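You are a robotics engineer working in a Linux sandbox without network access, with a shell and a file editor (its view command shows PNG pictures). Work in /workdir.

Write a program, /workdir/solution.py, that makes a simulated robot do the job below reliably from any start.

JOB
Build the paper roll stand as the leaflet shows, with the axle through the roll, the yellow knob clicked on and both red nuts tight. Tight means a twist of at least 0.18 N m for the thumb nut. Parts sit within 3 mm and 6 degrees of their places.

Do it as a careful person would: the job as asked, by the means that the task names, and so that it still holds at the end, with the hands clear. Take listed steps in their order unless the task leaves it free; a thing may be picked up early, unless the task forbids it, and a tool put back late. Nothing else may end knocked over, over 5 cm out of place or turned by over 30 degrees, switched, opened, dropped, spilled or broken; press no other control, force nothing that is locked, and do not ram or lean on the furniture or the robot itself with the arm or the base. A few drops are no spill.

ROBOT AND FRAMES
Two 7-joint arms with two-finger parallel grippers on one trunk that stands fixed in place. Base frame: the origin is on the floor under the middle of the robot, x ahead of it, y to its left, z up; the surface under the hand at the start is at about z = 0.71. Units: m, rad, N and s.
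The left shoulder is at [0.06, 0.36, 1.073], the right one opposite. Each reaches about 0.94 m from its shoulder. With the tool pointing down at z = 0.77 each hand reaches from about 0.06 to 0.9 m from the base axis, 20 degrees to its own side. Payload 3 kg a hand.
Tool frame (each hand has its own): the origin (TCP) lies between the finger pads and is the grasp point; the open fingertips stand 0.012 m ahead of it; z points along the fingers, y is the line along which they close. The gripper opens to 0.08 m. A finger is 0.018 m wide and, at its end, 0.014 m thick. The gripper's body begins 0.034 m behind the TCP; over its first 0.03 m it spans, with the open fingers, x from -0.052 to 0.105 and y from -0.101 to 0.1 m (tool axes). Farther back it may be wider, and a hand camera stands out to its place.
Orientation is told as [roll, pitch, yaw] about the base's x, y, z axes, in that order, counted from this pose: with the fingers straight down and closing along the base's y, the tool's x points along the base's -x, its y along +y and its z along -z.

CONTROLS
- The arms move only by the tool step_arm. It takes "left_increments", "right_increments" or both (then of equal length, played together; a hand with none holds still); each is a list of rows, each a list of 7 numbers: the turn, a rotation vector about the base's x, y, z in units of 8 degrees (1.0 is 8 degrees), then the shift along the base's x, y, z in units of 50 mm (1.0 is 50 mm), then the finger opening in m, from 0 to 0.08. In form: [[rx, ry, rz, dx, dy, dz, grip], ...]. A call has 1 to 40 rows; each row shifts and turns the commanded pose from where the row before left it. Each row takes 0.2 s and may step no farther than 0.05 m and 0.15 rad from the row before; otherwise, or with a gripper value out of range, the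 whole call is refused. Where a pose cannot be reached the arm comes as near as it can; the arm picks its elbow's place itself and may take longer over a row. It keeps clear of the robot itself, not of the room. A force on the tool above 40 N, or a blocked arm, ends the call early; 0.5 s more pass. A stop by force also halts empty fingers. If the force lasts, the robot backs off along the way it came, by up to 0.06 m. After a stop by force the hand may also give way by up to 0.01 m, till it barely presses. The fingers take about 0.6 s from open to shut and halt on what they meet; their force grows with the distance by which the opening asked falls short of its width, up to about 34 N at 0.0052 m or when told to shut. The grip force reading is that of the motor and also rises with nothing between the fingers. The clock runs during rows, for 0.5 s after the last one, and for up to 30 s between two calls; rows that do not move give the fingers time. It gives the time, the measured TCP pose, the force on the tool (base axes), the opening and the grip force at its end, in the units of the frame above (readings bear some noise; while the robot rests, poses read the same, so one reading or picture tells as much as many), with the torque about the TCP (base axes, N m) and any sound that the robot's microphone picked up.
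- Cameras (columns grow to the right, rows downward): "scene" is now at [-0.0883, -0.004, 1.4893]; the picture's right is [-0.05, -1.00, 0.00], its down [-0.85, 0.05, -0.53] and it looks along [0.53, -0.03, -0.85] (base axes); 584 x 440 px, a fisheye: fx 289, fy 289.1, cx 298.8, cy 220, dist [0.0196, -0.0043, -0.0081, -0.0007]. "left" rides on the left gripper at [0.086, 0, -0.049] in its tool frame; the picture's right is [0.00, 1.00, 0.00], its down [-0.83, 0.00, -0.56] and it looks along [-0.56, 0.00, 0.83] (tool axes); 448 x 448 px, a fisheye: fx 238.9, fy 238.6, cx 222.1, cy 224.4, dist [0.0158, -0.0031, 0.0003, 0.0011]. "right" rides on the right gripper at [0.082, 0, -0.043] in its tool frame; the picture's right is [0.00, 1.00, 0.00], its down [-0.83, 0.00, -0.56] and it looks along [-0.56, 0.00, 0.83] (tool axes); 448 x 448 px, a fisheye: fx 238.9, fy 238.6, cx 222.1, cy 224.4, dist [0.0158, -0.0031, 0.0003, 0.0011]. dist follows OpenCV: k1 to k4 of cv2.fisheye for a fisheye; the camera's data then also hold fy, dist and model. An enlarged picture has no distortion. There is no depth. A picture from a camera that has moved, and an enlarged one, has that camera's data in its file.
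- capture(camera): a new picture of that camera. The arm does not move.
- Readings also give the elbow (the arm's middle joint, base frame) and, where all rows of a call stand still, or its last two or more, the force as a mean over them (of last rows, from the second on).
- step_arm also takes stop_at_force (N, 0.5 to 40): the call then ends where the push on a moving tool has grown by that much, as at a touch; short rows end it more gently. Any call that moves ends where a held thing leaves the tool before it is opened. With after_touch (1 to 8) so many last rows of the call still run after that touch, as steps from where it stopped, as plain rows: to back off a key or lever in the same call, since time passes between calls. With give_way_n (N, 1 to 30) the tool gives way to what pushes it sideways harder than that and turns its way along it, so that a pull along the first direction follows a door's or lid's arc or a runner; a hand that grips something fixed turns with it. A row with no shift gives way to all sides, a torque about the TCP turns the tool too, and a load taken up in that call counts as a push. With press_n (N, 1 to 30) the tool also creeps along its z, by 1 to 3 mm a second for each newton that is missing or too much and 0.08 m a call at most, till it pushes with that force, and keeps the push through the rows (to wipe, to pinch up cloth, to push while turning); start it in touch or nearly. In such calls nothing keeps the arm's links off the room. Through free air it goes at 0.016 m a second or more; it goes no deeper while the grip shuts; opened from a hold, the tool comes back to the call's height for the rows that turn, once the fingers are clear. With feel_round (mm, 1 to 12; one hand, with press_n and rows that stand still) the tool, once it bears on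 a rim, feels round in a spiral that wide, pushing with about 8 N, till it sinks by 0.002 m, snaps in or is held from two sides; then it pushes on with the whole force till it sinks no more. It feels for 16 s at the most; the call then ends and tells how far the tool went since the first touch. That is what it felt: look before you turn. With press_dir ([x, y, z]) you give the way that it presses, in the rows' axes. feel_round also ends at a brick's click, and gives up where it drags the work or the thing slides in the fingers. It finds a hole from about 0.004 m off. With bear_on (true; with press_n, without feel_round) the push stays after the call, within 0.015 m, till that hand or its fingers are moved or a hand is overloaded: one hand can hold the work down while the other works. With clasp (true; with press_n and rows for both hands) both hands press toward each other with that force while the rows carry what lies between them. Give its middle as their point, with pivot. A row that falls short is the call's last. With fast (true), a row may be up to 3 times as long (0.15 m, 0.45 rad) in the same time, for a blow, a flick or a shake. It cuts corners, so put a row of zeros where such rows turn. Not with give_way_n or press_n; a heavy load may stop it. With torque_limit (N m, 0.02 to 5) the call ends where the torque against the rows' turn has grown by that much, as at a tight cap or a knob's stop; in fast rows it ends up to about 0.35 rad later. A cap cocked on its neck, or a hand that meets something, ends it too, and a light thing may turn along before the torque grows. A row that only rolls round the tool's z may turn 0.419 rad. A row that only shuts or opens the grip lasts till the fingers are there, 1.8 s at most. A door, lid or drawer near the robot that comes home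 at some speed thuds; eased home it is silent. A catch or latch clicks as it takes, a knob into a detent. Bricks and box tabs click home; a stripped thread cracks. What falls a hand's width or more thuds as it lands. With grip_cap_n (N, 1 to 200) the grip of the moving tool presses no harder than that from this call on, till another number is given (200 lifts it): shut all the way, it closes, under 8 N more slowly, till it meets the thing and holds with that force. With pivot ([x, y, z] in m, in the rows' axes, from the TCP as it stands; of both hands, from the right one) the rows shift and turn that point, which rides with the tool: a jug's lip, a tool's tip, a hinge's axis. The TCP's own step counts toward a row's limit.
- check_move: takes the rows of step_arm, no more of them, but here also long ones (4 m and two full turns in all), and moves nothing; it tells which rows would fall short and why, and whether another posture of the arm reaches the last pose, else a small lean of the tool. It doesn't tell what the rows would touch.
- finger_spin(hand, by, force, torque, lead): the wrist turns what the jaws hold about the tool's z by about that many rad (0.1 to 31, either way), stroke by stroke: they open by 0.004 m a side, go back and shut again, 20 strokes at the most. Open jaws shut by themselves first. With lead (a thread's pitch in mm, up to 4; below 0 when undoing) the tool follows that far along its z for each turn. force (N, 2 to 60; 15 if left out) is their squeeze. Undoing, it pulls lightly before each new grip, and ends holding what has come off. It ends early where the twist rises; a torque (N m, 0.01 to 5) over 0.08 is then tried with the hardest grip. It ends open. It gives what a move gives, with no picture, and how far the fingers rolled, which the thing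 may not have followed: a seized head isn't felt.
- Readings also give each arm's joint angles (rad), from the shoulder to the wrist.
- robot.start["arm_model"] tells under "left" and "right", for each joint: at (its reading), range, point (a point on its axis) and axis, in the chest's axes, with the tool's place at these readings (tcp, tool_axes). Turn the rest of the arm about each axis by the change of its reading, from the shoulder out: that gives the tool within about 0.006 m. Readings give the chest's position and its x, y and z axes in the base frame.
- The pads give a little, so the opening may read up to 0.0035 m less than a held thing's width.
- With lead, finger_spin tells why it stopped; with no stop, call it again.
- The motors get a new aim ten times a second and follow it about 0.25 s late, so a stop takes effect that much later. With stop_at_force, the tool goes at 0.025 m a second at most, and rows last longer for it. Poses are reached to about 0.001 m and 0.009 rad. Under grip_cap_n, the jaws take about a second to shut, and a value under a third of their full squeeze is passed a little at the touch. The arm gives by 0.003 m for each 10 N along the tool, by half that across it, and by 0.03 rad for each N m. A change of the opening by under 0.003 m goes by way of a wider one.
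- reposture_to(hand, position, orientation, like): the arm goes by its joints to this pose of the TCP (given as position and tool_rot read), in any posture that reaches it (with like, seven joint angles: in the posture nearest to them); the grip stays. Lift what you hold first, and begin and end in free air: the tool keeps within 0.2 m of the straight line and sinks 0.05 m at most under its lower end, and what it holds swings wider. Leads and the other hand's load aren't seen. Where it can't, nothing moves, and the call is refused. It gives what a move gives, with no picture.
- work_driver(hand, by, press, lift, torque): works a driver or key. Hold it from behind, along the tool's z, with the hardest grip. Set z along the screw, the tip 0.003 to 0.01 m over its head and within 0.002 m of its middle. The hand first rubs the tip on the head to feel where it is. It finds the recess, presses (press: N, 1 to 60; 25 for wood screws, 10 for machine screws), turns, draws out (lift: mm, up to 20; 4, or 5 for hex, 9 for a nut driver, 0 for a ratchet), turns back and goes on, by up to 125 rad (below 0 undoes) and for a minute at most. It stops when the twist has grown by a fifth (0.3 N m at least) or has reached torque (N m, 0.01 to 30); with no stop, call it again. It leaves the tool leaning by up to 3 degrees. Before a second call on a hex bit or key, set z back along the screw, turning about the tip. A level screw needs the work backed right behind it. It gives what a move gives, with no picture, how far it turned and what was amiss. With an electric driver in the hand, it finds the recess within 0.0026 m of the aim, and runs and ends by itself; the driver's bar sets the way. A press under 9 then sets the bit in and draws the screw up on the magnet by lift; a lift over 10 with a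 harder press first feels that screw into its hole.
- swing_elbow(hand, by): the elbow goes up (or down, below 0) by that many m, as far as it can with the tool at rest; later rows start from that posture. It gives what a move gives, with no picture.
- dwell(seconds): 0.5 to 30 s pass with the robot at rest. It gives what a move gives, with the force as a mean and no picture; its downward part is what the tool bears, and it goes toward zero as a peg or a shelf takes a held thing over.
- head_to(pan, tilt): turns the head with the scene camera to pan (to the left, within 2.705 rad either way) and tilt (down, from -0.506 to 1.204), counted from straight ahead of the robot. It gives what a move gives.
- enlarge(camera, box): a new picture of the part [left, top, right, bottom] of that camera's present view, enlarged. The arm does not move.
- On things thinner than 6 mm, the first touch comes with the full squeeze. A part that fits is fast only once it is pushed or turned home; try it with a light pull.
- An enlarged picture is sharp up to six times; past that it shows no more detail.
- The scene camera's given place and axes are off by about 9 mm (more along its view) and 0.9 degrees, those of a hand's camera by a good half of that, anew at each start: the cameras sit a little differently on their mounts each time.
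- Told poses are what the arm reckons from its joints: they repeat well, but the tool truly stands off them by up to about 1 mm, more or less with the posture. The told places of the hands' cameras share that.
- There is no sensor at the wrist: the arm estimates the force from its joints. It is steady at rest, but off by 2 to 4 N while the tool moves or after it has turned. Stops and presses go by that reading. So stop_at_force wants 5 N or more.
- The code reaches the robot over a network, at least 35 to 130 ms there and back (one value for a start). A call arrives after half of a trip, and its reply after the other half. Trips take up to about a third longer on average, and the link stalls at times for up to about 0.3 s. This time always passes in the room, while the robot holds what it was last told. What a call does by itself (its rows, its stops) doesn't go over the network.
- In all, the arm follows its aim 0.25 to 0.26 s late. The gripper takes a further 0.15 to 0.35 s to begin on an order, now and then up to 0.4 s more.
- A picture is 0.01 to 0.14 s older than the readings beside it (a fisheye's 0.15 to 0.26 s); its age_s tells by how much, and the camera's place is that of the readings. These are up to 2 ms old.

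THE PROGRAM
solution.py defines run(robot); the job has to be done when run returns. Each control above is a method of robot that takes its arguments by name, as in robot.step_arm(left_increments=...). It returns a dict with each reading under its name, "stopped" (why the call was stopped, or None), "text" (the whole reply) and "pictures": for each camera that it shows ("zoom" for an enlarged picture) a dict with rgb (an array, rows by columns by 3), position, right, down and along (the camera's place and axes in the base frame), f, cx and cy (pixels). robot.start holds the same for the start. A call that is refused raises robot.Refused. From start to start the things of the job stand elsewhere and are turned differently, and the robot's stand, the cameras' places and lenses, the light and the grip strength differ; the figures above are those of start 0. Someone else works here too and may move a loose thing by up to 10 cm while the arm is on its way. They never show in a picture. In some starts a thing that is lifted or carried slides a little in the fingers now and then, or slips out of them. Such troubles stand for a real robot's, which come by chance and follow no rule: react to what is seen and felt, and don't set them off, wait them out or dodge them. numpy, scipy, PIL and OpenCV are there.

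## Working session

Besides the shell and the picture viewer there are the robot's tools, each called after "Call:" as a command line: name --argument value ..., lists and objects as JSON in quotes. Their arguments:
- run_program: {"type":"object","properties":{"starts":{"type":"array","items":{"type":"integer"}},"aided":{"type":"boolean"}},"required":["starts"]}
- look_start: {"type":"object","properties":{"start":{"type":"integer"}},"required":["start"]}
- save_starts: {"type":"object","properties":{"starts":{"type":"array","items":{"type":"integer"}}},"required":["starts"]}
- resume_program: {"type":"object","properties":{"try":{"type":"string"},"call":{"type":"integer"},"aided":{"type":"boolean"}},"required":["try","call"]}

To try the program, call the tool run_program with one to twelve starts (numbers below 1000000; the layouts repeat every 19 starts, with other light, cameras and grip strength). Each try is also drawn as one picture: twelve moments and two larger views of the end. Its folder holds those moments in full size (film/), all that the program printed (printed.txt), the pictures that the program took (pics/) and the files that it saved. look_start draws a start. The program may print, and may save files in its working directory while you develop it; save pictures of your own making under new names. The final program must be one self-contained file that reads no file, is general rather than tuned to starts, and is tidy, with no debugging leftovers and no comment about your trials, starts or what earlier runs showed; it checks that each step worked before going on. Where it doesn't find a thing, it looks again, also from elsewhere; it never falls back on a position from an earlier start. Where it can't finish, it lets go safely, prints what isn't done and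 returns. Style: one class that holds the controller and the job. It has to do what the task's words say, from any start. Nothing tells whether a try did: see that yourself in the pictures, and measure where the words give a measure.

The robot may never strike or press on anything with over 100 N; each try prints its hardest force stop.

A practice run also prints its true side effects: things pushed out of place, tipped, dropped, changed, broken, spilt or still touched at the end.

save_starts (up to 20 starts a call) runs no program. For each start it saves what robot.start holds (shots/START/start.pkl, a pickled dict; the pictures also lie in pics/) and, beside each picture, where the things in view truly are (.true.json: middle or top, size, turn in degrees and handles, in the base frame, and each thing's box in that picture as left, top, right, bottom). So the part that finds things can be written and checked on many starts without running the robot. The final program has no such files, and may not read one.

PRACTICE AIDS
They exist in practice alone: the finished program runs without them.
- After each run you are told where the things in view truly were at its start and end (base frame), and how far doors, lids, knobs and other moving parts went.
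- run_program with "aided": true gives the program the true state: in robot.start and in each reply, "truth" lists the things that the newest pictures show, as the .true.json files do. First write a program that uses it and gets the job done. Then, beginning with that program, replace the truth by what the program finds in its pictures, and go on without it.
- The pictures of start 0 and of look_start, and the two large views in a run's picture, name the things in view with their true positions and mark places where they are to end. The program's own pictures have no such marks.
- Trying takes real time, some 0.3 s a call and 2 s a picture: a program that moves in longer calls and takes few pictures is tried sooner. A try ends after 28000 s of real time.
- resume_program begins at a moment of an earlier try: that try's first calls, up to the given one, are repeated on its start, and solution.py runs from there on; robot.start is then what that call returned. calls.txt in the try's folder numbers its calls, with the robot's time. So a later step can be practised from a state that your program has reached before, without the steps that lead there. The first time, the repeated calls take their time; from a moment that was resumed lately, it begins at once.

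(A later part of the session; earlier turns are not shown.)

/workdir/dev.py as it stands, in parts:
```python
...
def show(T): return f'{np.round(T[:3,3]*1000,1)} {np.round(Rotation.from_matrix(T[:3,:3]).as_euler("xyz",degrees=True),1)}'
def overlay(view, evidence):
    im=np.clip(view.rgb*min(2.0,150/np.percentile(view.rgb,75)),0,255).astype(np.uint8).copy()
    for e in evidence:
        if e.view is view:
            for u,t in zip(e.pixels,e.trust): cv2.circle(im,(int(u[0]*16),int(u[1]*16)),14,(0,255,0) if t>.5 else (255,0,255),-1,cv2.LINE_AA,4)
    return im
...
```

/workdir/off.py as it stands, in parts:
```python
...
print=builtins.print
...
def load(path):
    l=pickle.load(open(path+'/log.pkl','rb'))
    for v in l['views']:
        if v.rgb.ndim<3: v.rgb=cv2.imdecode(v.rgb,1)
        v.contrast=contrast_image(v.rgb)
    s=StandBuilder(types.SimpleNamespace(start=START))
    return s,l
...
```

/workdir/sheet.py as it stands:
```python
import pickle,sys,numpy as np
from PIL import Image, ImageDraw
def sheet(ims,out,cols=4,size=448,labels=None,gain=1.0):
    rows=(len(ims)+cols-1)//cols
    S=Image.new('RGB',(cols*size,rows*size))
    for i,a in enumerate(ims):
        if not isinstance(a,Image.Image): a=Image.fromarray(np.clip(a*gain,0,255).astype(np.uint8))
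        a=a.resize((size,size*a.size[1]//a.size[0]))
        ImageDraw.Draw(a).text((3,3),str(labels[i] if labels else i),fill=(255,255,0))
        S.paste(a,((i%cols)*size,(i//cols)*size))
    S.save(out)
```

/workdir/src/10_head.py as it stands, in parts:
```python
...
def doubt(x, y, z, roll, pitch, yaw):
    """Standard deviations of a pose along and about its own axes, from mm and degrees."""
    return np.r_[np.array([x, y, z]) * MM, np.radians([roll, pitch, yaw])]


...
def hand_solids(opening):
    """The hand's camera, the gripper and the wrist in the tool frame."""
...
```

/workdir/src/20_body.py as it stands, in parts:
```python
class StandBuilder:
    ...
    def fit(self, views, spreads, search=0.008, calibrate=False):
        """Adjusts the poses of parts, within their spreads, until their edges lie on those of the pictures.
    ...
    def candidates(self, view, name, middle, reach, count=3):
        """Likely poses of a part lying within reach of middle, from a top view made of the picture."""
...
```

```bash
            raise RuntimeError(f"the {name} does not sit in its place")
        self.mounted[name] = "board", seat

    # ------------------------------------------------------------ handling

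    def close_on(self, hand, name, width):
        self.set_grip(hand, 0.0)
        if not -0.006 < self.opening(hand) - width < 0.003:
            self.set_grip(hand, min(width + 0.018, OPEN))
            self.doubted.add(name)
            raise RuntimeError(f"the fingers did not close on the {name} as they should")
        self.held[hand], self.in_hand[hand] = name, inv(self.tool(hand)) @ self.where[name]
        self.taken_at[hand] = self.aim[hand]

    def let_go(self, hand, back=0.05, extra=0.016):
        """Opens the fingers a little and draws them back."""
        self.held[hand] = None
        self.entry.pop(hand, None)
        self.set_grip(hand, min(self.opening(hand) + extra, OPEN))
        if back:
            self.move(hand, self.aim[hand] @ at(z=-back))

    def take(self, hand, name, grasp, width, spread=LYING):
        """Grips a part at a grasp given in its frame; a part that looks alike all round is taken as is handy."""
        def goal(pose):
            lowest = self.hull(hand, pose @ grasp)[:, 2].min()
            return at(z=max(self.floor(pose @ grasp) + 0.0015 - lowest, 0)) @ pose @ grasp

        self.set_grip(hand, min(width + 0.018, OPEN))
        poses = [self.where[name] @ turn("z", yaw) for yaw in (YAWS if name in SMALL else [0])]
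        poses.sort(key=lambda pose: abs(self.heading(hand, pose @ grasp)[0]))
        self.where[name] = poses[self.choose(hand, [goal(pose) for pose in poses], [name, *self.riders(name)])]
        self.go(hand, goal(self.where[name]) @ at(z=-0.07))
        self.measure({hand: self.corners(name)}, {name: spread})
        self.move(hand, goal(self.where[name]) @ at(z=-0.028), speed=0.1)
        self.measure({hand: self.corners(name)}, {name: spread / 2})
        self.move(hand, goal(self.where[name]) @ at(z=-0.024), settle=0)
        if not self.creep(hand, goal(self.where[name])):
            self.doubted.add(name)
            raise RuntimeError(f"the {hand} hand met something on its way to the {name}")
        self.close_on(hand, name, width)

    def bring(self, hand, target):
        """The tool pose that puts the held part at target."""
        return target @ inv(self.where[self.held[hand]]) @ self.aim[hand]

    def line_up(self, hand, target, spreads, cameras, marks, precision=0.0005):
        """Measures the held part against its seat and moves it until its marks are where target() has them."""
        name = self.held[hand]
        for attempt in range(6):
            if attempt < 3:
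                self.measure(cameras, {part: spread / (1 + 2 * attempt) for part, spread in spreads.items()})
            miss = carry(target(), marks) - carry(self.where[name], marks)
            if np.linalg.norm(miss, axis=1).max() < precision * (1 + attempt / 2):
                self.entry.setdefault(hand, self.aim[hand])
                return
            shift_only = len(marks) == 1 and apart(self.where[name], target())[1] < 0.6
            goal = at(*miss[0]) @ self.where[name] if shift_only else target()
            self.move(hand, self.bring(hand, goal), speed=0.05, settle=3)
        raise RuntimeError(f"the {name} cannot be lined up")

    def put_down(self, hand):
        """Lays a long part back where it was taken, and any other at the most open place on the small tray."""
        name = self.held[hand]
        poses = [self.taken_at[hand]]
        if name in SMALL or name in FORKS:
            others = np.vstack([self.corners(other) for other in self.where if other != name and "tray" not in other])
            places = [self.where["small tray"] @ at(x, y, 0.004) for x, y in product((-0.06, -0.03, 0, 0.03, 0.06),
                                                                                    repeat=2)]
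            place = max(places, key=lambda p: np.linalg.norm(others - p[:3, 3], axis=1).min())
            poses = [at(*place[:3, 3]) @ turn("z", yaw) @ at(*-self.where[name][:3, 3]) @ self.tool(hand)
                     for yaw in YAWS]
            poses = [at(z=place[2, 3] - self.hull(hand, pose)[:, 2].min()) @ pose for pose in poses]
        pose = poses[self.choose(hand, [at(z=0.02) @ pose for pose in poses])]
        self.go(hand, at(z=0.02) @ pose)
        self.creep(hand, pose, 0.008, 6)
        self.doubted.add(name)
        self.let_go(hand)

    def recover(self):
        """Gets the hands clear after something has gone wrong, and looks for the parts that may have moved."""
        self.note(self.robot.dwell(seconds=1.5))
        self.aim = {hand: self.tool(hand) for hand in HANDS}
        for hand in filter(self.lost, HANDS):
            self.doubted.add(self.held[hand])
            self.held[hand] = None
        for hand, name in self.held.items():
            if name and (name in self.mounted or name == self.held[OTHER[hand]]):
                self.let_go(hand)
            elif name and hand in self.entry:
                self.creep(hand, self.entry.pop(hand), 0.03, 15)
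            elif not name and self.aim[hand][2, 3] < TABLE + 0.25:
                self.let_go(hand, 0.05, 0.016 * (self.grip[hand] == 0))
        for hand in sorted(HANDS, key=lambda hand: self.held[hand] is not None):
            if self.held[hand] in self.doubted:
                self.put_down(hand)
            if not self.held[hand]:
                self.set_grip(hand, OPEN)
                self.park(hand)
        self.doubted -= {name for name, (carrier, _) in self.mounted.items() if carrier == "board"}
        for name in sorted(self.doubted):
            self.search("right" if name in SMALL or name in FORKS else "left", name)
E
python3 - <<'E'
p='/workdir/src/10_head.py'; s=open(p).read()
s=s.replace('SMALL = ("knob", "nut1", "nut2")','FORKS, SMALL = ("fork1", "fork2"), ("knob", "nut1", "nut2")')
open(p,'w').write(s)
E
cat > src/40_job.py <<'E'

    # ------------------------------------------------------------ the job

    def survey(self):
        for hand in HANDS:
            self.park(hand)
        self.search("right", "board")
        self.calibrate()
        self.search("right", *FORKS, "small tray", *SMALL)
        self.search("left", "ledge", "bar", "axle", "roll", "large tray")

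    def hand_over(self, name):
        """The right hand offers a side piece so that the left can grip it from its forked end."""
        face_down = self.in_hand["right"][2, 2] > 0
        offer = at(0.45, -0.04, TABLE + 0.16) @ turn("z", 90) @ turn("y", -45) @ turn("x", 180 * face_down)
        grasp = FORK_GRASPS[int(face_down)]
        self.go("right", self.bring("right", offer))
        self.set_grip("left", 0.074)
        self.go("left", self.where[name] @ grasp @ at(z=-0.06))
        self.measure({"left": self.corners(name)}, {name: LOOSE})
        self.move("left", self.where[name] @ grasp @ at(z=-0.035), speed=0.1)
        self.measure({"left": self.corners(name)}, {name: LOOSE / 2})
        if not self.creep("left", self.where[name] @ grasp):
            raise RuntimeError("the left hand bumped into the side piece")
        self.close_on("left", name, 0.054)
        self.let_go("right", 0.08)
        self.park("right")

    def mount_fork(self, name):
        if self.held["left"] != name:
            if self.held["right"] != name:
                lying = turn("x", 180 * (self.where[name][2, 2] < 0))
                self.take("right", name, lying @ at(0.016, 0, 0.0085) @ down(), 0.054)
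            self.hand_over(name)
        taken = [seat[0, 3] for seat in self.riders("board").values()]
        slots = [at(x, SLOT_Y * MM) for x in (-SLOT_X * MM, SLOT_X * MM) if x not in taken]
        slots.sort(key=lambda slot: apart(self.where["board"] @ slot, at(0.06, 0.36, TABLE))[0])
        seats = [slot @ turn("z", yaw) @ turn("y", -90) for slot in slots for yaw in (0, 180)]
        poses = [self.bring("left", self.where["board"] @ seat @ at(0.019)) for seat in seats]
        order = sorted(range(len(seats)), key=lambda i: (i // 2, self.heading("left", poses[i])[2]))
        seat = seats[order[self.choose("left", [poses[i] for i in order], ["board"])]]

        def target(gap=0.019):
            return self.where["board"] @ seat @ at(gap)

        self.go("left", self.bring("left", target(0.04)))
        self.measure({"left": self.corners("board")}, {name: HELD * 1.5, "board": BOARD})
        self.move("left", self.bring("left", target()), speed=0.05)
        self.line_up("left", target, {name: HELD, "board": BOARD / 2}, {"left": self.corners(name)}, [[-0.015, 0, 0]])
        self.press("left", 10, 2.4)
        if self.on_board(name)[2, 3] > 0.012:
            self.press("left", 12, feel_round=4)
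        self.press("left", 12, 1)
        if self.on_board(name)[2, 3] > 0.003:
            raise RuntimeError(f"the {name} does not go down into its slot")
        self.let_go("left", 0.04)
        self.measure({"left": self.corners(name)}, {name: LOOSE / 2, "board": BOARD / 2})
        self.confirm(name, seat, [[0, 0, 0], [0.04, 0, 0]])

    def plan_slide(self):
        """A way for the board to lie crosswise between the trays, studs toward the robot, and what is in it."""
        board, footprint = self.where["board"], [box(-150, 150, -75, 75, -99, 99)]
        walls = np.vstack([self.corners(name) for name in ("large tray", "small tray", "ledge")])[::3]
        small = np.array([self.where[name][:3, 3] for name in SMALL])
        depth = self.where["large tray"][0, 3]
        middle = (self.corners("large tray")[:, 1].min() + self.corners("small tray")[:, 1].max()) / 2
        plans = []
        for x, y, yaw, early in product(depth + np.arange(-0.09, 0.02, 0.015), middle + np.arange(-0.05, 0.051, 0.01),
                                        (-90, -80, -100), (1.0, 3.0)):
            shift, angle = np.array([x, y, board[2, 3]]) - board[:3, 3], wrap(yaw - yaw_of(board))
            way = [at(*shift * min(t * early, 1)) @ board @ turn("z", angle * max(1 - (1 - t) * (1 + early) / 2, 0))
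                   for t in np.linspace(0, 1, 25)]
            gaps = np.array([distance(footprint, carry(inv(pose), np.vstack([small, walls]))) for pose in way[2::2]])
            hindering = [name for name, gap in zip(SMALL, gaps.min(0)) if gap < 0.03]
            cost = (-10 * min(gaps[:, len(SMALL):].min(), 0.02) + 0.02 * len(hindering) + 0.001 * abs(yaw + 90)
                    + 0.3 * abs(x - depth + 0.02) + 0.1 * abs(y - middle) + 5 * max(self.stretch(way[-1]) - 0.74, 0))
            plans.append((cost, way, hindering))
        return min(plans, key=lambda plan: plan[0])[1:]

    @staticmethod
    def stretch(board):
        """How far the left arm has to reach for the farther slot."""
        slots = carry(board, [[s * SLOT_X * MM, SLOT_Y * MM, 0] for s in (-1, 1)])
        return np.linalg.norm(slots[:, :2] - [0.06, 0.36], axis=1).max()

    def put_aside(self, name):
        """Moves a nut or the knob out of the way."""
        self.park("left")
        if self.held["right"] != name:
            self.take("right", name, at(z=0.016) @ down(), 0.028, UPRIGHT)
        self.put_down("right")
        self.measure({"right": self.around(name)}, {name: UPRIGHT})

    def turn_board(self):
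        """Slides the board round by its mounted side piece, so that both hands can work on the axle's ends."""
        if self.held["right"]:
            self.put_aside(self.held["right"])
        for _ in range(3):
            if abs(wrap(yaw_of(self.where["board"]) + 90)) < 18 and self.stretch(self.where["board"]) < 0.765:
                return
            way, hindering = self.plan_slide()
            for name in hindering:
                self.put_aside(name)
            self.park("right")
            name, seat = next(iter(self.riders("board").items()))
            lengths = []
            for grasp in FORK_GRASPS:
                yaws = np.array([self.heading("left", pose @ seat @ grasp)[::2] for pose in way])
                free = (yaws[:, 1] < WRIST) & (np.abs(np.diff(yaws[:, 0], prepend=yaws[0, 0])) < 90)
                lengths.append(np.cumprod(free).sum())
            self.take("left", name, FORK_GRASPS[np.argmax(lengths)], 0.054, LOOSE / 2)
            self.doubted.add("board")
            grip = inv(way[0]) @ at(z=0.0005) @ self.aim["left"]
            route = self.route("left", [pose @ grip for pose in way[:max(lengths)]], 0.012)
            arrived = self.play({"left": route + route[-1:] * 2}, stop_at_force=16)
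            self.where["board"] = self.where[name] @ inv(seat)
            self.let_go("left", 0.09)
            self.measure({"left": self.corners("board")}, {"board": BOARD * 2}, 0.012)
            if not arrived:
                raise RuntimeError("the board caught on something")
        raise RuntimeError("the board does not come round")

    def point_right(self, name):
        """Counts a part whose ends are alike as pointing the way the board does."""
        if self.where[name][1, 0] > 0:
            self.where[name] = self.where[name] @ turn("z", 180)

    def thread_roll(self):
        """Slides the axle through the roll as that lies on its tray, sighting along it."""
        if self.held["left"] != "axle":
            self.watch("left", self.where["roll"][:3, 3], [-90, -60, 0], 0.24, 30)
            self.measure({"left": self.corners("roll")}, {"roll": LYING / 2})
            self.take("left", "axle", at(-0.0115, 0, 0.002) @ down(0, -18), 0.028)
        self.point_right("roll")

        def target(tip=-0.115, rise=0.0):
            """The axle in line with the roll, its tip at that place along it."""
            return level(self.where["roll"]) @ at(tip - AXLE, 0, rise)

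        self.go("left", self.bring("left", target(-0.125, 0.05)))
        self.measure({"left": None}, {"axle": HELD, "roll": ALONG}, 0.01)
        self.move("left", self.bring("left", target(-0.125)), self.bring("left", target()), speed=0.05)
        self.line_up("left", target, {"axle": HELD, "roll": doubt(0.5, 1, 1, 0.2, 0.2, 0.2)},
                     {"left": self.around("axle", 0.1, size=0.02)}, [[AXLE, 0, 0]], 0.001)
        for tip in (-0.08, 0.12):
            through = self.creep("left", self.bring("left", target(tip)), 0.04)
            before = self.where["roll"]
            self.measure({"left": self.around("roll", -0.105, size=0.04)}, {"roll": doubt(4, 1, 1, 0.2, 0.2, 0.2)})
            if not through or apart(before, self.where["roll"])[0] > 0.015:
                raise RuntimeError("the axle does not go through the roll")
        self.creep("left", self.bring("left", target(AXLE - AXLE_X, -0.003)))
        self.let_go("left", 0.08)
        self.measure({"left": self.corners("axle")}, {"axle": LOOSE / 2, "roll": LYING / 2})
        self.where["roll"] = level(self.where["roll"])
        self.mounted["axle"] = "roll", at(carry(inv(self.where["roll"]), self.where["axle"][:3, 3])[0], 0, -0.0035)

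    def mount_roll(self):
        if self.held["left"] != "roll":
            if "axle" not in self.mounted:
                self.thread_roll()
            self.take("left", "roll", at(0.015, 0, 0.003) @ down(), 0.056)

        def target(height=0.129):
            """The roll over the stand, with equal room to the side piece for its end and for the axle's head."""
            shift = np.clip(-(self.mounted["axle"][1][0, 3] + 0.125) / 2, -0.002, 0.002)
            return self.where["board"] @ at(shift, SLOT_Y * MM, height)

        self.go("left", self.bring("left", target(0.145)))
        self.watch("right", carry(self.where["board"], [0.06, 0.035, 0.07]), [45, 60, 30, 75], 0.3, 52)
        cameras = {"left": None, "right": np.vstack([self.corners(name) for name in ("axle", *FORKS)])}
        self.measure(cameras, {"roll": HELD, "board": BOARD})
        self.line_up("left", target, {"roll": HELD, "board": BOARD / 2}, cameras, ENDS, 0.001)
        if not self.creep("left", self.bring("left", target(AXLE_Z - 0.002))):
            raise RuntimeError("the axle does not go down into the side pieces")
        self.let_go("left", 0.07)
        self.where["axle"] = at(z=0.005) @ self.where["axle"]
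        del self.mounted["axle"]
        self.measure(cameras, {"roll": LOOSE / 2, "axle": LOOSE / 2, "board": BOARD / 2})
        for name, height in (("axle", AXLE_Z), ("roll", AXLE_Z - 0.0035)):
            self.confirm(name, at(self.on_board(name)[0, 3], SLOT_Y * MM, height), [[0, 0, 0], [0.1, 0, 0]])
        self.park("right")

    def slide(self, hand, x, **options):
        """Moves what the hand holds along the board to that place; tells whether it got there untouched."""
        along = x - self.on_board(self.held[hand])[0, 3]
        return self.creep(hand, at(*self.where["board"][:3, 0] * along) @ self.aim[hand], **options)

    def mount_knob(self):
        """The left hand holds the axle by its head while the right pushes the knob on."""
        self.park("left")
        if self.held["right"] != "knob":
            self.take("right", "knob", at(z=0.017) @ down(0, -15), 0.028, UPRIGHT)

        def target(gap=0.018):
            return self.where["axle"] @ at(AXLE + gap) @ turn("y", 90)

        self.go("right", self.bring("right", at(z=0.04) @ target(0.03)))
        self.move("right", self.bring("right", target()), speed=0.1)
        facing = yaw_of(self.where["board"]) + 90
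        self.watch("left", target()[:3, 3], [facing, facing - 15, facing - 30, facing - 45], 0.27, 55)
        tip = self.around("axle", AXLE + 0.012, size=0.035)
        self.measure({"right": None, "left": tip}, {"knob": HELD, "board": BOARD})
        self.line_up("right", target, {"knob": HELD / 2, "axle": ALONG}, {"right": tip, "left": tip},
                     [[0, 0, 0]], 0.0007)
        self.take("left", "axle", at(-0.0165) @ down(0, -30), 0.028, ALONG)
        self.slide("left", -AXLE_X + 0.001, speed=0.01)
        for beyond in (0.002, 0.005, 0.008, None):
            free = beyond and self.slide("right", AXLE_X - beyond, speed=0.012, force=15)
            if self.reading.get("heard") and self.on_board("knob")[0, 3] < AXLE_X + 0.005:
                break
            if not free:
                raise RuntimeError("the knob does not click on")
        self.mounted["axle"] = "board", at(-AXLE_X, SLOT_Y * MM, AXLE_Z)
        self.mounted["knob"] = "board", at(AXLE_X, SLOT_Y * MM, AXLE_Z) @ turn("y", 90)
        self.let_go("right", 0.04)
        self.slide("left", -AXLE_X, speed=0.01)
        self.let_go("left", 0.04)
        self.follow(self.where)
        self.park("right")

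    def mount_ledge(self):
        if self.held["left"] != "ledge":
            self.point_right("ledge")
            self.take("left", "ledge", at(-0.025, 0, 0.014) @ down(), 0.058)
        forks = sorted(FORKS, key=lambda name: self.mounted[name][1][0, 3])

        def target(height=PRONG_Z + 0.005):
            """The ledge with its windows over the prongs, however the side pieces lean."""
            left, right = (carry(self.where[name], [PRONG_Z, 0, 0]) for name in forks)
            yaw = np.degrees(np.arctan2(*(right - left)[1::-1]))
            return at(*((left + right) / 2 + [0, 0, height - PRONG_Z])) @ turn("z", yaw)

        self.go("left", self.bring("left", target(PRONG_Z + 0.028)))
        self.watch("right", carry(self.where["board"], [0.1, 0.035, 0.08]), [45, 60, 30, 75], 0.27, 52)
        self.measure({"left": None, "right": None}, {"ledge": HELD * 1.5, "board": BOARD})
        self.move("left", self.bring("left", target()), speed=0.05)
        leaning = doubt(0.3, 0.5, 0.5, 0.3, 0.7, 0.3)
        self.line_up("left", target, {"ledge": HELD, "fork1": leaning, "fork2": leaning},
                     {"left": None, "right": self.around(forks[1], 0.07, size=0.05)}, ENDS, 0.0008)
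        self.creep("left", at(z=LEDGE_Z - PRONG_Z - 0.006) @ self.aim["left"], 0.01, 6)
        if self.on_board("ledge")[2, 3] > LEDGE_Z + 0.004:
            raise RuntimeError("the ledge does not go down over the prongs")
        self.let_go("left", 0.07)
        self.measure({"left": None, "right": None}, {"ledge": LOOSE / 2, "board": BOARD / 2})
        self.confirm("ledge", at(0, SLOT_Y * MM, LEDGE_Z), ENDS)

    def mount_bar(self):
        """Held by its end, clear of the stand, the bar goes over the far stud first and then over the near one."""
        far, near = [[STUD_X * MM, 0, 0]], [[-STUD_X * MM, 0, 0]]
        if self.held["left"] != "bar":
            self.point_right("bar")
            self.take("left", "bar", at(-0.136, 0, 0.0155) @ down(180, 50), 0.022)

        def target(height, tilt=1.5):
            return self.where["board"] @ at(STUD_X * MM, STUD_Y * MM, height) @ turn("y", tilt) @ at(-STUD_X * MM)

        self.go("left", self.bring("left", target(STUD_Z + 0.05)))
        self.watch("right", carry(target(STUD_Z), far[0]), [45, 60, 30, 75], 0.2, 40)
        self.measure({"left": None, "right": None}, {"bar": HELD, "board": BOARD}, 0.01)
        self.move("left", self.bring("left", target(STUD_Z + 0.012)), speed=0.05)
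        cameras = {"left": None, "right": self.around("bar", 0.12, size=0.035)}
        spreads = {"bar": HELD / 2, "board": BOARD / 2}
        self.line_up("left", lambda: target(STUD_Z + 0.008), spreads, cameras, far)
        self.creep("left", at(z=-0.012) @ self.aim["left"], 0.01, 6)
        self.line_up("left", lambda: target(STUD_Z - 0.004), spreads, cameras, near, 0.0007)
        self.creep("left", at(z=-0.008) @ self.aim["left"], 0.01, 6)
        self.creep("left", self.bring("left", target(0.0015, 0.2)), 0.01, 6)
        if carry(self.on_board("bar"), near)[0, 2] > 0.012:
            raise RuntimeError("the bar does not go down over the studs")
        self.let_go("left", 0.05, 0.01)
        self.where["bar"] = target(0, 0)
        self.measure({"left": None, "right": None}, {"bar": doubt(1, 1, 1, 0.1, 0.5, 0.3), "board": BOARD / 2})
        self.confirm("bar", at(0, STUD_Y * MM), ENDS)

    def at_stud(self, side, height, yaw):
        """A pose on the axis of the left or right stud, turned from facing the stand."""
        return self.where["board"] @ at(-SIDE[side] * STUD_X * MM, STUD_Y * MM, height) @ turn("z", 90 + yaw)

    def start_nut(self, name, side):
        """Sets a nut on a stud and gives it a first turn."""
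        self.park("left")
        if self.held["right"] != name:
            self.take("right", name, at(z=0.016) @ down(), 0.027, UPRIGHT)

        def target():
            return self.at_stud(side, STUD_Z + 0.012, STROKES[side][0])

        self.go("right", self.bring("right", at(z=0.02) @ target()))
        self.measure({"right": None}, {"board": BOARD})
        self.move("right", self.bring("right", target()), speed=0.05)
        self.line_up("right", target, {name: HELD / 2, "board": BOARD / 2},
                     {"right": self.around(name, z=-0.015, size=0.045)}, [[0, 0, 0]], 0.0004)
        self.creep("right", at(z=-0.01) @ self.aim["right"])
        self.press("right", 5, 1)
        self.press("right", 4, 0.6, [self.bring("right", self.where[name] @ turn("z", -10 * k)) for k in range(1, 6)])
        if self.on_board(name)[2, 3] > STUD_Z - 0.003:
            self.press("right", 6, 1, feel_round=3)
        if self.on_board(name)[2, 3] > STUD_Z - 0.003:
            raise RuntimeError(f"the {name} does not go over its stud")
        self.let_go("right", 0, 0.008)
        self.mounted[name] = "board", inv(self.where["board"]) @ self.at_stud(side, self.on_board(name)[2, 3], 0)

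    def nut_grasp(self, name, hand, share=0.0):
        """The tool pose on a mounted nut, at that share of a stroke."""
        height = 0.012 + max(self.on_board(name)[2, 3], 0.014) - 0.0006 * share
        return self.at_stud(hand, height, np.interp(share, (0, 1), STROKES[hand])) @ down()

    def stroke(self, name, hand, steps=1):
        """One turn of a nut with the hardest grip; returns the opening and the twist felt after each step."""
        self.move(hand, self.nut_grasp(name, hand), settle=1)
        self.set_grip(hand, 0.0)
        felt = []
        for share in np.arange(1, steps + 1) / steps:
            goal = self.nut_grasp(name, hand, share)
            arrived = self.play({hand: self.route(hand, [goal], 0.04) + [goal]})
            felt.append((self.opening(hand), self.reading[hand + "_wrist_torque"][2]))
            if not arrived or self.opening(hand) < 0.022:
                raise RuntimeError(f"the {name} cannot be turned")
        self.set_grip(hand, 0.036)
        return np.transpose(felt)

    def tighten(self, name, hand):
        """Runs a nut down, then turns on until the twist is high and the fingers ride over its corners."""
        self.park(OTHER[hand])
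        self.set_grip(hand, 0.04)
        if apart(self.aim[hand], self.nut_grasp(name, hand))[0] > 0.02:
            self.go(hand, at(z=0.025) @ self.nut_grasp(name, hand))
            self.measure({hand: None}, {"board": BOARD})
            self.creep(hand, self.nut_grasp(name, hand))
        for _ in range(12):
            self.measure({hand: self.around(name, size=0.04)},
                         {name: doubt(0.2, 0.2, 2, 0.1, 0.1, 0.1), "board": BOARD / 2})
            height = self.on_board(name)[2, 3]
            self.mounted[name] = "board", inv(self.where["board"]) @ self.at_stud(hand, height, 0)
            strokes = int((height - 0.0106) / 0.0002)
            for _ in range(min(strokes, 8)):
                self.stroke(name, hand)
            for _ in range(4 * (strokes <= 0)):
                openings, twists = self.stroke(name, hand, 9)
                if (openings - np.minimum.accumulate(openings)).max() > 0.0011 and twists.max() > 0.3:
                    self.move(hand, at(z=0.04) @ self.aim[hand])
                    return
        raise RuntimeError(f"the {name} does not get tight")

    def attempt(self, step, *arguments):
        """Does a step, recovering and trying again if it goes wrong; tells whether it worked."""
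        for trial in range(6):
            try:
                if trial:
                    self.recover()
                step(*arguments)
                return True
            except (RuntimeError, self.robot.Refused) as trouble:
                print(f"Trouble: {trouble}.")
        return False

    def clear_hands(self):
        for hand in HANDS:
            if self.held[hand]:
                self.put_down(hand)
            self.park(hand)

    def build(self):
        steps = [("finding the parts", self.survey),
                 ("the first side piece", self.mount_fork, "fork1"),
                 ("turning the board", self.turn_board),
                 ("the second side piece", self.mount_fork, "fork2"),
                 ("the roll on its axle", self.mount_roll),
                 ("the knob", self.mount_knob),
                 ("the ledge", self.mount_ledge),
                 ("the bar", self.mount_bar),
                 ("setting on the right nut", self.start_nut, "nut1", "right"),
                 ("tightening the right nut", self.tighten, "nut1", "right"),
                 ("setting on the left nut", self.start_nut, "nut2", "left"),
                 ("tightening the left nut", self.tighten, "nut2", "left")]
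        while steps and self.attempt(*steps[0][1:]):
            steps.pop(0)
        self.attempt(self.clear_hands)
        print("Not done: " + ", ".join(step[0] for step in steps) + "." if steps else "The stand is built.")
E
cat > src/90_run.py <<'E'


def run(robot):
    StandBuilder(robot).build()
E
cat > dev.py <<'E'

# ---- development hooks
import pickle, time, traceback, base64, zlib, sys, builtins
np.set_printoptions(precision=2, suppress=True, linewidth=170)
LOG=[]
def log(*a): LOG.append(' '.join(map(str,a)))
def print(*a): log('>>>',*a); builtins.print(*a)
def show(T): return f'{np.round(T[:3,3]*1000,1)} {np.round(Rotation.from_matrix(T[:3,:3]).as_euler("xyz",degrees=True),1)}'
def overlay(view, evidence):
    im=np.clip(view.rgb*min(2.0,150/np.percentile(view.rgb,75)),0,255).astype(np.uint8).copy()
    for e in evidence:
        if e.view is view:
            for u,t in zip(e.pixels,e.trust): cv2.circle(im,(int(u[0]*16),int(u[1]*16)),14,(0,255,0) if t>.5 else (255,0,255),-1,cv2.LINE_AA,4)
    return im
STATE=None
class Spy:
    def __init__(s,r): s.r=r; s.start=r.start; s.Refused=r.Refused; s.n=0; s.loud=True
    def __getattr__(s,k):
        f=getattr(s.r,k)
        def g(**a):
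            s.n+=1
            r=f(**a)
            opts={x:y for x,y in a.items() if 'increments' not in x}
            if k=='check_move' and 'fall short' in r['text']: log(f' #{s.n} check:',r['text'][:260].replace('\n',' '))
            if k not in('capture','enlarge','check_move') and (opts or r.get('stopped') or r.get('heard') or 'out of reach' in r['text']):
                hs=[h for h in HANDS if h+'_increments' in a or a.get('hand')==h]
                extra=[l for l in r['text'].split('\n') if not l.startswith(('left_','right_','time_s','chest','head pan','truth','left joints','right joints'))]
                log(f' #{s.n} t={r["time_s"]:.0f} {k} {opts}',*[f'{h[0]} {np.array(r[h+"_position"])*1000} F{np.array(r[h+"_contact_force"]).round(1)} T{np.array(r[h+"_wrist_torque"])} o{r[h+"_opening"]*1000:.1f}' for h in hs],' '.join(extra)[:400])
            return r
        return g
class Dev(StandBuilder):
    views=[]; n=0; quiet=False; fits=[]; skip=0
    def __init__(self,robot):
        robot=Spy(robot); self.stepno=0
        if STATE:
            self.__dict__.update(pickle.loads(zlib.decompress(base64.b64decode(STATE)))); robot.n=self.calls
            self.robot=robot; Dev.skip=self.stepno; self.stepno=0
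        else: super().__init__(robot)
    def mark(self,label):
        d={k:v for k,v in self.__dict__.items() if k not in('robot','evidence')}; d['calls']=self.robot.n
        d['lens']={h:{k:v for k,v in l.items() if k!='rgb'} for h,l in self.lens.items()}
        d['reading']={k:v for k,v in self.reading.items() if k not in('pictures','text','arm_model')}
        pickle.dump(d,open(f'mark_{label}.pkl','wb')); log(f'== {label} call {self.robot.n} t={self.reading["time_s"]:.0f}')
    def attempt(self,step,*a):
        if self.stepno<Dev.skip: self.stepno+=1; return True
        def traced(*a):
            try: step(*a)
            except Exception as e: log('!!',[f'{f.name}:{f.lineno}' for f in traceback.extract_tb(e.__traceback__)[1:]]); raise
        log('== begin',step.__name__,a)
        r=super().attempt(traced,*a); self.stepno+=1
        if r: self.mark(f'{self.stepno}')
        return r
    def recover(self):
        Dev.troubles=getattr(Dev,'troubles',0)+1; self.mark(f'T{Dev.troubles}'); log('recover',self.held,self.doubted); super().recover(); log('recovered',self.held)
    def look(self,*a,**k):
        v=super().look(*a,**k); v.index=len(self.views); self.views.append(v); return v
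    def spot(self,view,name,*a,**k):
        self.quiet=True; r=super().spot(view,name,*a,**k); self.quiet=False
        log(' spot',name,'view',view.index,show(self.where[name]) if r else None); return r
    def confirm(self,name,seat,marks):
        log('  seat',name,show(inv(seat)@self.on_board(name))); super().confirm(name,seat,marks)
    def line_up(self,hand,target,spreads,cameras,marks,*a):
        super().line_up(hand,target,spreads,cameras,marks,*a); log('  lined',((carry(target(),marks)-carry(self.where[self.held[hand]],marks))*1000).ravel())
    def stroke(self,name,hand,steps=1):
        r=super().stroke(name,hand,steps); log('  stroke',f'{self.on_board(name)[2,3]*1000:.1f}',(r[0]*1000).round(1),r[1]); return r
    def measure(self,cameras,spreads,*a):
        before=dict(self.where); self.quiet=True; first=len(self.fits); got=[]
        self.got=got
        try: super().measure(cameras,spreads,*a)
        finally:
            self.quiet=False; self.got=None
            log(f' meas {first+1}-{len(self.fits)} #{self.robot.n}',' | '.join(f'{n} '+'/'.join(f'{g[n]:.2f}' for g in got if n in g)+f' {show(inv(before[n])@self.where[n])}' for n in spreads))
    got=None
    def fit(self,views,spreads,*a,**k):
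        before=dict(self.where); corr=dict(self.correction); self.evidence=[]
        r=super().fit(views,spreads,*a,**k)
        if self.got is not None or not self.quiet:
            Dev.n+=1
            if self.got is not None: self.got.append(r)
            else: log(f' fit {Dev.n} #{self.robot.n} v{[v.index for v in views]}',' | '.join(f'{n} {r[n]:.2f} {show(inv(before[n])@self.where[n])}' for n in r),[round(float(self.agreement([e for e in self.evidence if e.view is v])),2) for v in views])
            cv2.imwrite(f'fit{Dev.n:03d}.jpg',np.hstack([overlay(v,self.evidence) for v in views])[:,:,::-1])
            self.fits.append(dict(views=[v.index for v in views],spreads=spreads,a=a,k=k,where=before,corr=corr,mounted=dict(self.mounted),held=dict(self.held),reading={k:v for k,v in self.reading.items() if k.endswith(('position','rot','opening'))}))
        return r
    def dump(self):
        open('log.txt','w').write('\n'.join(LOG)+'\n')
        for v in self.views:
            v.contrast=None; v.lens={k:x for k,x in v.lens.items() if k!='rgb'}; v.rgb=cv2.imencode('.jpg',v.rgb,[1,97,cv2.IMWRITE_JPEG_SAMPLING_FACTOR,cv2.IMWRITE_JPEG_SAMPLING_FACTOR_444])[1]
        pickle.dump(dict(views=self.views,fits=self.fits,where=self.where,corr=self.correction,mount=self.mount),open('log.pkl','wb'))
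def run(robot):
    s=Dev(robot)
    try: main(s)
    except Exception: print(traceback.format_exc(limit=-3))
    s.dump()
E
cat > t.py <<'E'
def main(s):
    s.build()
E
python3 - <<'E'
p='/workdir/off.py'; s=open(p).read()
s=s.replace("s.mounted=dict(f.get('mounted',{}))","s.mounted=dict(f.get('mounted',{})); s.held=dict(f.get('held',s.held)); s.reading=f.get('reading',s.reading)")
s=s.replace("from sheet import sheet","from sheet import sheet\nprint=builtins.print")
open(p,'w').write(s)
E
cat > o14.py <<'E'
exec(open('off.py').read())
for st in (0,1,2,5,6,7):
    s,l=load(f'runs/023_start{st}'); s.correction=l['corr']; T=truth(st)
    for v in l['views']:
        v.hands=[(hand_solids(.08),p,h) for _,p,h in v.hands]
    vs=[v for v in l['views'][7:11] if 'dist' in v.lens]
    s.where={'board':pickle.load(open(f'runs/023_start{st}/mark_survey.pkl','rb'))['where']['board']}
    t0=time.time(); out=[]
    for names,hand in (((*FORKS,'small tray',*SMALL),'right'),(("ledge","bar","axle","roll","large tray"),'left')):
        miss=list(names)
        for v in vs:
            if v.hand==hand: miss=[n for n in miss if not s.spot(v,n)]
        for n in names:
            if n in miss: out.append(n+' MISSING'); continue
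            c=carry(s.where[n],centre_of(n)); 
            if n=='large tray': ref=[t for t in T if 'paper roll' in t['name']][0]; ref=np.array(ref['centre'])+[.006,0,-.0265]
            else: ref=min((np.array(t['centre']) for t in T),key=lambda p:np.linalg.norm(p-c))
            out.append(f"{n} {np.round((c-ref)*1000).astype(int).tolist()}")
    print(st,f'{time.time()-t0:.0f}s','; '.join(out))
E
python3 o14.py
```

```text
0 15s fork1 [0, -1, 1]; fork2 [-1, -1, 1]; small tray [2, 1, 0]; knob [0, -1, 0]; nut1 [0, -1, 0]; nut2 [0, -1, 0]; ledge [0, -2, 1]; bar [0, -1, 1]; axle [-1, 1, 1]; roll [0, -1, 2]; large tray [2, 0, -1]
1 16s fork1 [0, -2, 1]; fork2 [2, -1, 0]; small tray [1, 1, 0]; knob [0, 0, 0]; nut1 [0, 0, 0]; nut2 [-1, 0, 0]; ledge MISSING; bar [-1, -1, 1]; axle [0, 0, 1]; roll [-2, -3, 2]; large tray [0, -4, 1]
2 14s fork1 [-1, -3, 0]; fork2 [-1, -3, 0]; small tray [0, 0, 0]; knob [-1, -1, 1]; nut1 [0, -1, 0]; nut2 [-1, -1, 0]; ledge [0, -3, 0]; bar [0, -2, 0]; axle [1, -1, 1]; roll [-10, -4, 11]; large tray [2, 0, 0]
5 14s fork1 [-1, -1, 1]; fork2 [-1, -1, 1]; small tray [1, -1, -1]; knob [-2, 2, 0]; nut1 [-1, -1, 0]; nut2 [-1, -1, 0]; ledge [-1, -1, 0]; bar [-1, 0, 1]; axle [-1, 1, 0]; roll [-1, 0, 1]; large tray [37, -4, 0]
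6 13s fork1 [-1, -2, 1]; fork2 [0, -2, 0]; small tray [-36, -45, -5]; knob [0, 1, 0]; nut1 [0, 0, 0]; nut2 [0, -1, 0]; ledge [-2, -1, 0]; bar [-2, -1, 1]; axle [-2, 0, 1]; roll [-2, -1, 1]; large tray [-5, 0, 0]
7 13s fork1 [0, -3, 1]; fork2 [0, -3, 1]; small tray [1, -1, -1]; knob [2, -1, 0]; nut1 [0, 0, 0]; nut2 [1, 0, 0]; ledge [-2, -2, 0]; bar [-1, 0, 1]; axle [0, 0, 1]; roll [-1, -1, 3]; large tray [-3, 1, 0]
```

```bash
cd /workdir && cat > o15.py <<'E'
exec(open('off.py').read())
ims=[]
for st,name in ((5,'large tray'),(1,'ledge'),(2,'roll')):
    s,l=load(f'runs/023_start{st}'); s.correction=l['corr']
    W=pickle.load(open(f'runs/023_start{st}/mark_survey.pkl','rb'))['where']
    for v in l['views']: v.hands=[(hand_solids(.08),p,h) for _,p,h in v.hands]
    vs=[v for v in l['views'][7:11] if 'dist' in v.lens and v.hand=='left']
    print(st,name,show(W[name]),len(vs))
    for v in vs:
      for pose in s.candidates(v,name,v.told[:2,3]+[.1,0],.45):
        for sp in (doubt(6, 6, 0.6, 0.2, 0.2, 2), doubt(6, 6, 5, 4, 4, 3))[:1 if 'tray' in name else 2]:
            s.where=dict(W); s.where[name]=pose; r=s.fit([v],{name:sp},.01)
            print('  ',v.index,show(pose),show(s.where[name]),round(r[name],2),round(s.evidence[0].seen,2) if s.evidence else None)
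            if len(ims)<12 and r[name]>.5: ims.append(overlay(v,s.evidence))
sheet(ims,'tmp/a.png',4,400)
E
python3 o15.py
```

```text
5 large tray [529.6 273.1 709.7] [-0.1 -0.1 86.9] 1
   8 [484.5 277.9 710. ] [ 0.  0. 86.] [482.7 275.6 709.8] [-0.1 -0.  87. ] 0.67 0.87
   8 [526.5 274.9 710. ] [ 0.  0. 88.] [524.5 273.1 709.7] [-0.2 -0.1 86.8] 0.69 0.74
   8 [574.5 271.9 710. ] [ 0.  0. 86.] [569.3 270.6 709.6] [-0.1 -0.2 86.8] 0.68 0.69
1 ledge [670.5 535.1 724.3] [-2.1  0.2 77. ] 2
   8 [535.9 513.3 721. ] [ 0.  0. 82.] [534.7 521.5 720.9] [ 0.  -0.  81.9] 0.62 0.41
   8 [535.9 513.3 721. ] [ 0.  0. 82.] [536.  520.2 717.8] [-2.1 -2.3 82.7] 0.6 0.36
   8 [529.9 483.3 721. ] [ 0.  0. 82.] [530.  486.2 720.2] [ 0.   0.2 81.6] 0.52 0.43
   8 [529.9 483.3 721. ] [ 0.  0. 82.] [532.8 484.4 713.4] [ 1.7  5.2 79.5] 0.32 0.29
   8 [523.9 444.3 721. ] [ 0.  0. 82.] [523.6 444.6 720.9] [ 0.   0.  81.8] 0.55 0.5
   8 [523.9 444.3 721. ] [ 0.  0. 82.] [523.9 444.5 720.1] [ 0.1  0.9 81.4] 0.54 0.51
   9 [535.9 513.3 721. ] [ 0.  0. 82.] [534.7 521.8 721. ] [ 0.  -0.  81.8] 0.64 0.4
   9 [535.9 513.3 721. ] [ 0.  0. 82.] [535.9 516.8 716.7] [ 4.3 -5.8 84.5] 0.59 0.33
   9 [529.9 483.3 721. ] [ 0.  0. 82.] [530.  486.3 720.1] [ 0.   0.3 81.6] 0.5 0.42
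   9 [529.9 483.3 721. ] [ 0.  0. 82.] [532.6 484.5 713.8] [ 2.7  5.5 79.3] 0.32 0.3
   9 [538.9 540.3 721. ] [ 0.  0. 82.] [536.7 535.8 720.8] [ 0.   0.  81.9] 0.56 0.43
   9 [538.9 540.3 721. ] [ 0.  0. 82.] [538.2 538.3 717.5] [ 1.1  1.2 81.7] 0.46 0.34
2 roll [609.7 419.9 747.8] [ 0.   1.5 94.1] 2
   8 [695.4 425.5 742. ] [ 0.  0. 94.] [691.4 426.1 740.2] [ 0.   0.1 94.4] 0.8 1.0
   8 [695.4 425.5 742. ] [ 0.  0. 94.] [700.3 424.6 728.9] [-0.1  4.4 90.3] 0.87 0.57
   8 [692.4 452.5 742. ] [ 0.  0. 96.] [688.9 449.9 740.9] [ 0.  -0.  94.4] 0.72 0.88
   8 [692.4 452.5 742. ] [ 0.  0. 96.] [697.7 455.7 729.6] [-0.1  2.7 92. ] 0.69 0.6
   8 [698.4 398.5 742. ] [ 0.  0. 94.] [692.5 402.4 740.8] [ 0.  -0.  94.5] 0.78 1.0
   8 [698.4 398.5 742. ] [ 0.  0. 94.] [700.6 402.8 730.3] [-0.2 -5.  98.8] 0.76 0.64
   10 [612.8 419.1 742. ] [ 0.  0. 94.] [610.9 420.7 743.6] [-0.  -0.1 94.6] 0.91 1.0
   10 [612.8 419.1 742. ] [ 0.  0. 94.] [609.5 419.7 748.8] [-0.   2.1 93.9] 0.92 1.0
   10 [609.8 434.1 742. ] [ 0.  0. 94.] [610.9 420.7 743.5] [-0.  -0.1 94.6] 0.91 1.0
   10 [609.8 434.1 742. ] [ 0.  0. 94.] [608.1 433.6 749.6] [ 0.   1.7 94.1] 0.41 1.0
   10 [696.8 425.1 742. ] [ 0.  0. 94.] [695.2 424.6 742.4] [ 0.   0.1 94.6] 0.84 1.0
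   10 [696.8 425.1 742. ] [ 0.  0. 94.] [693.2 423.5 746.5] [-0.   2.7 93.3] 0.84 0.98
```

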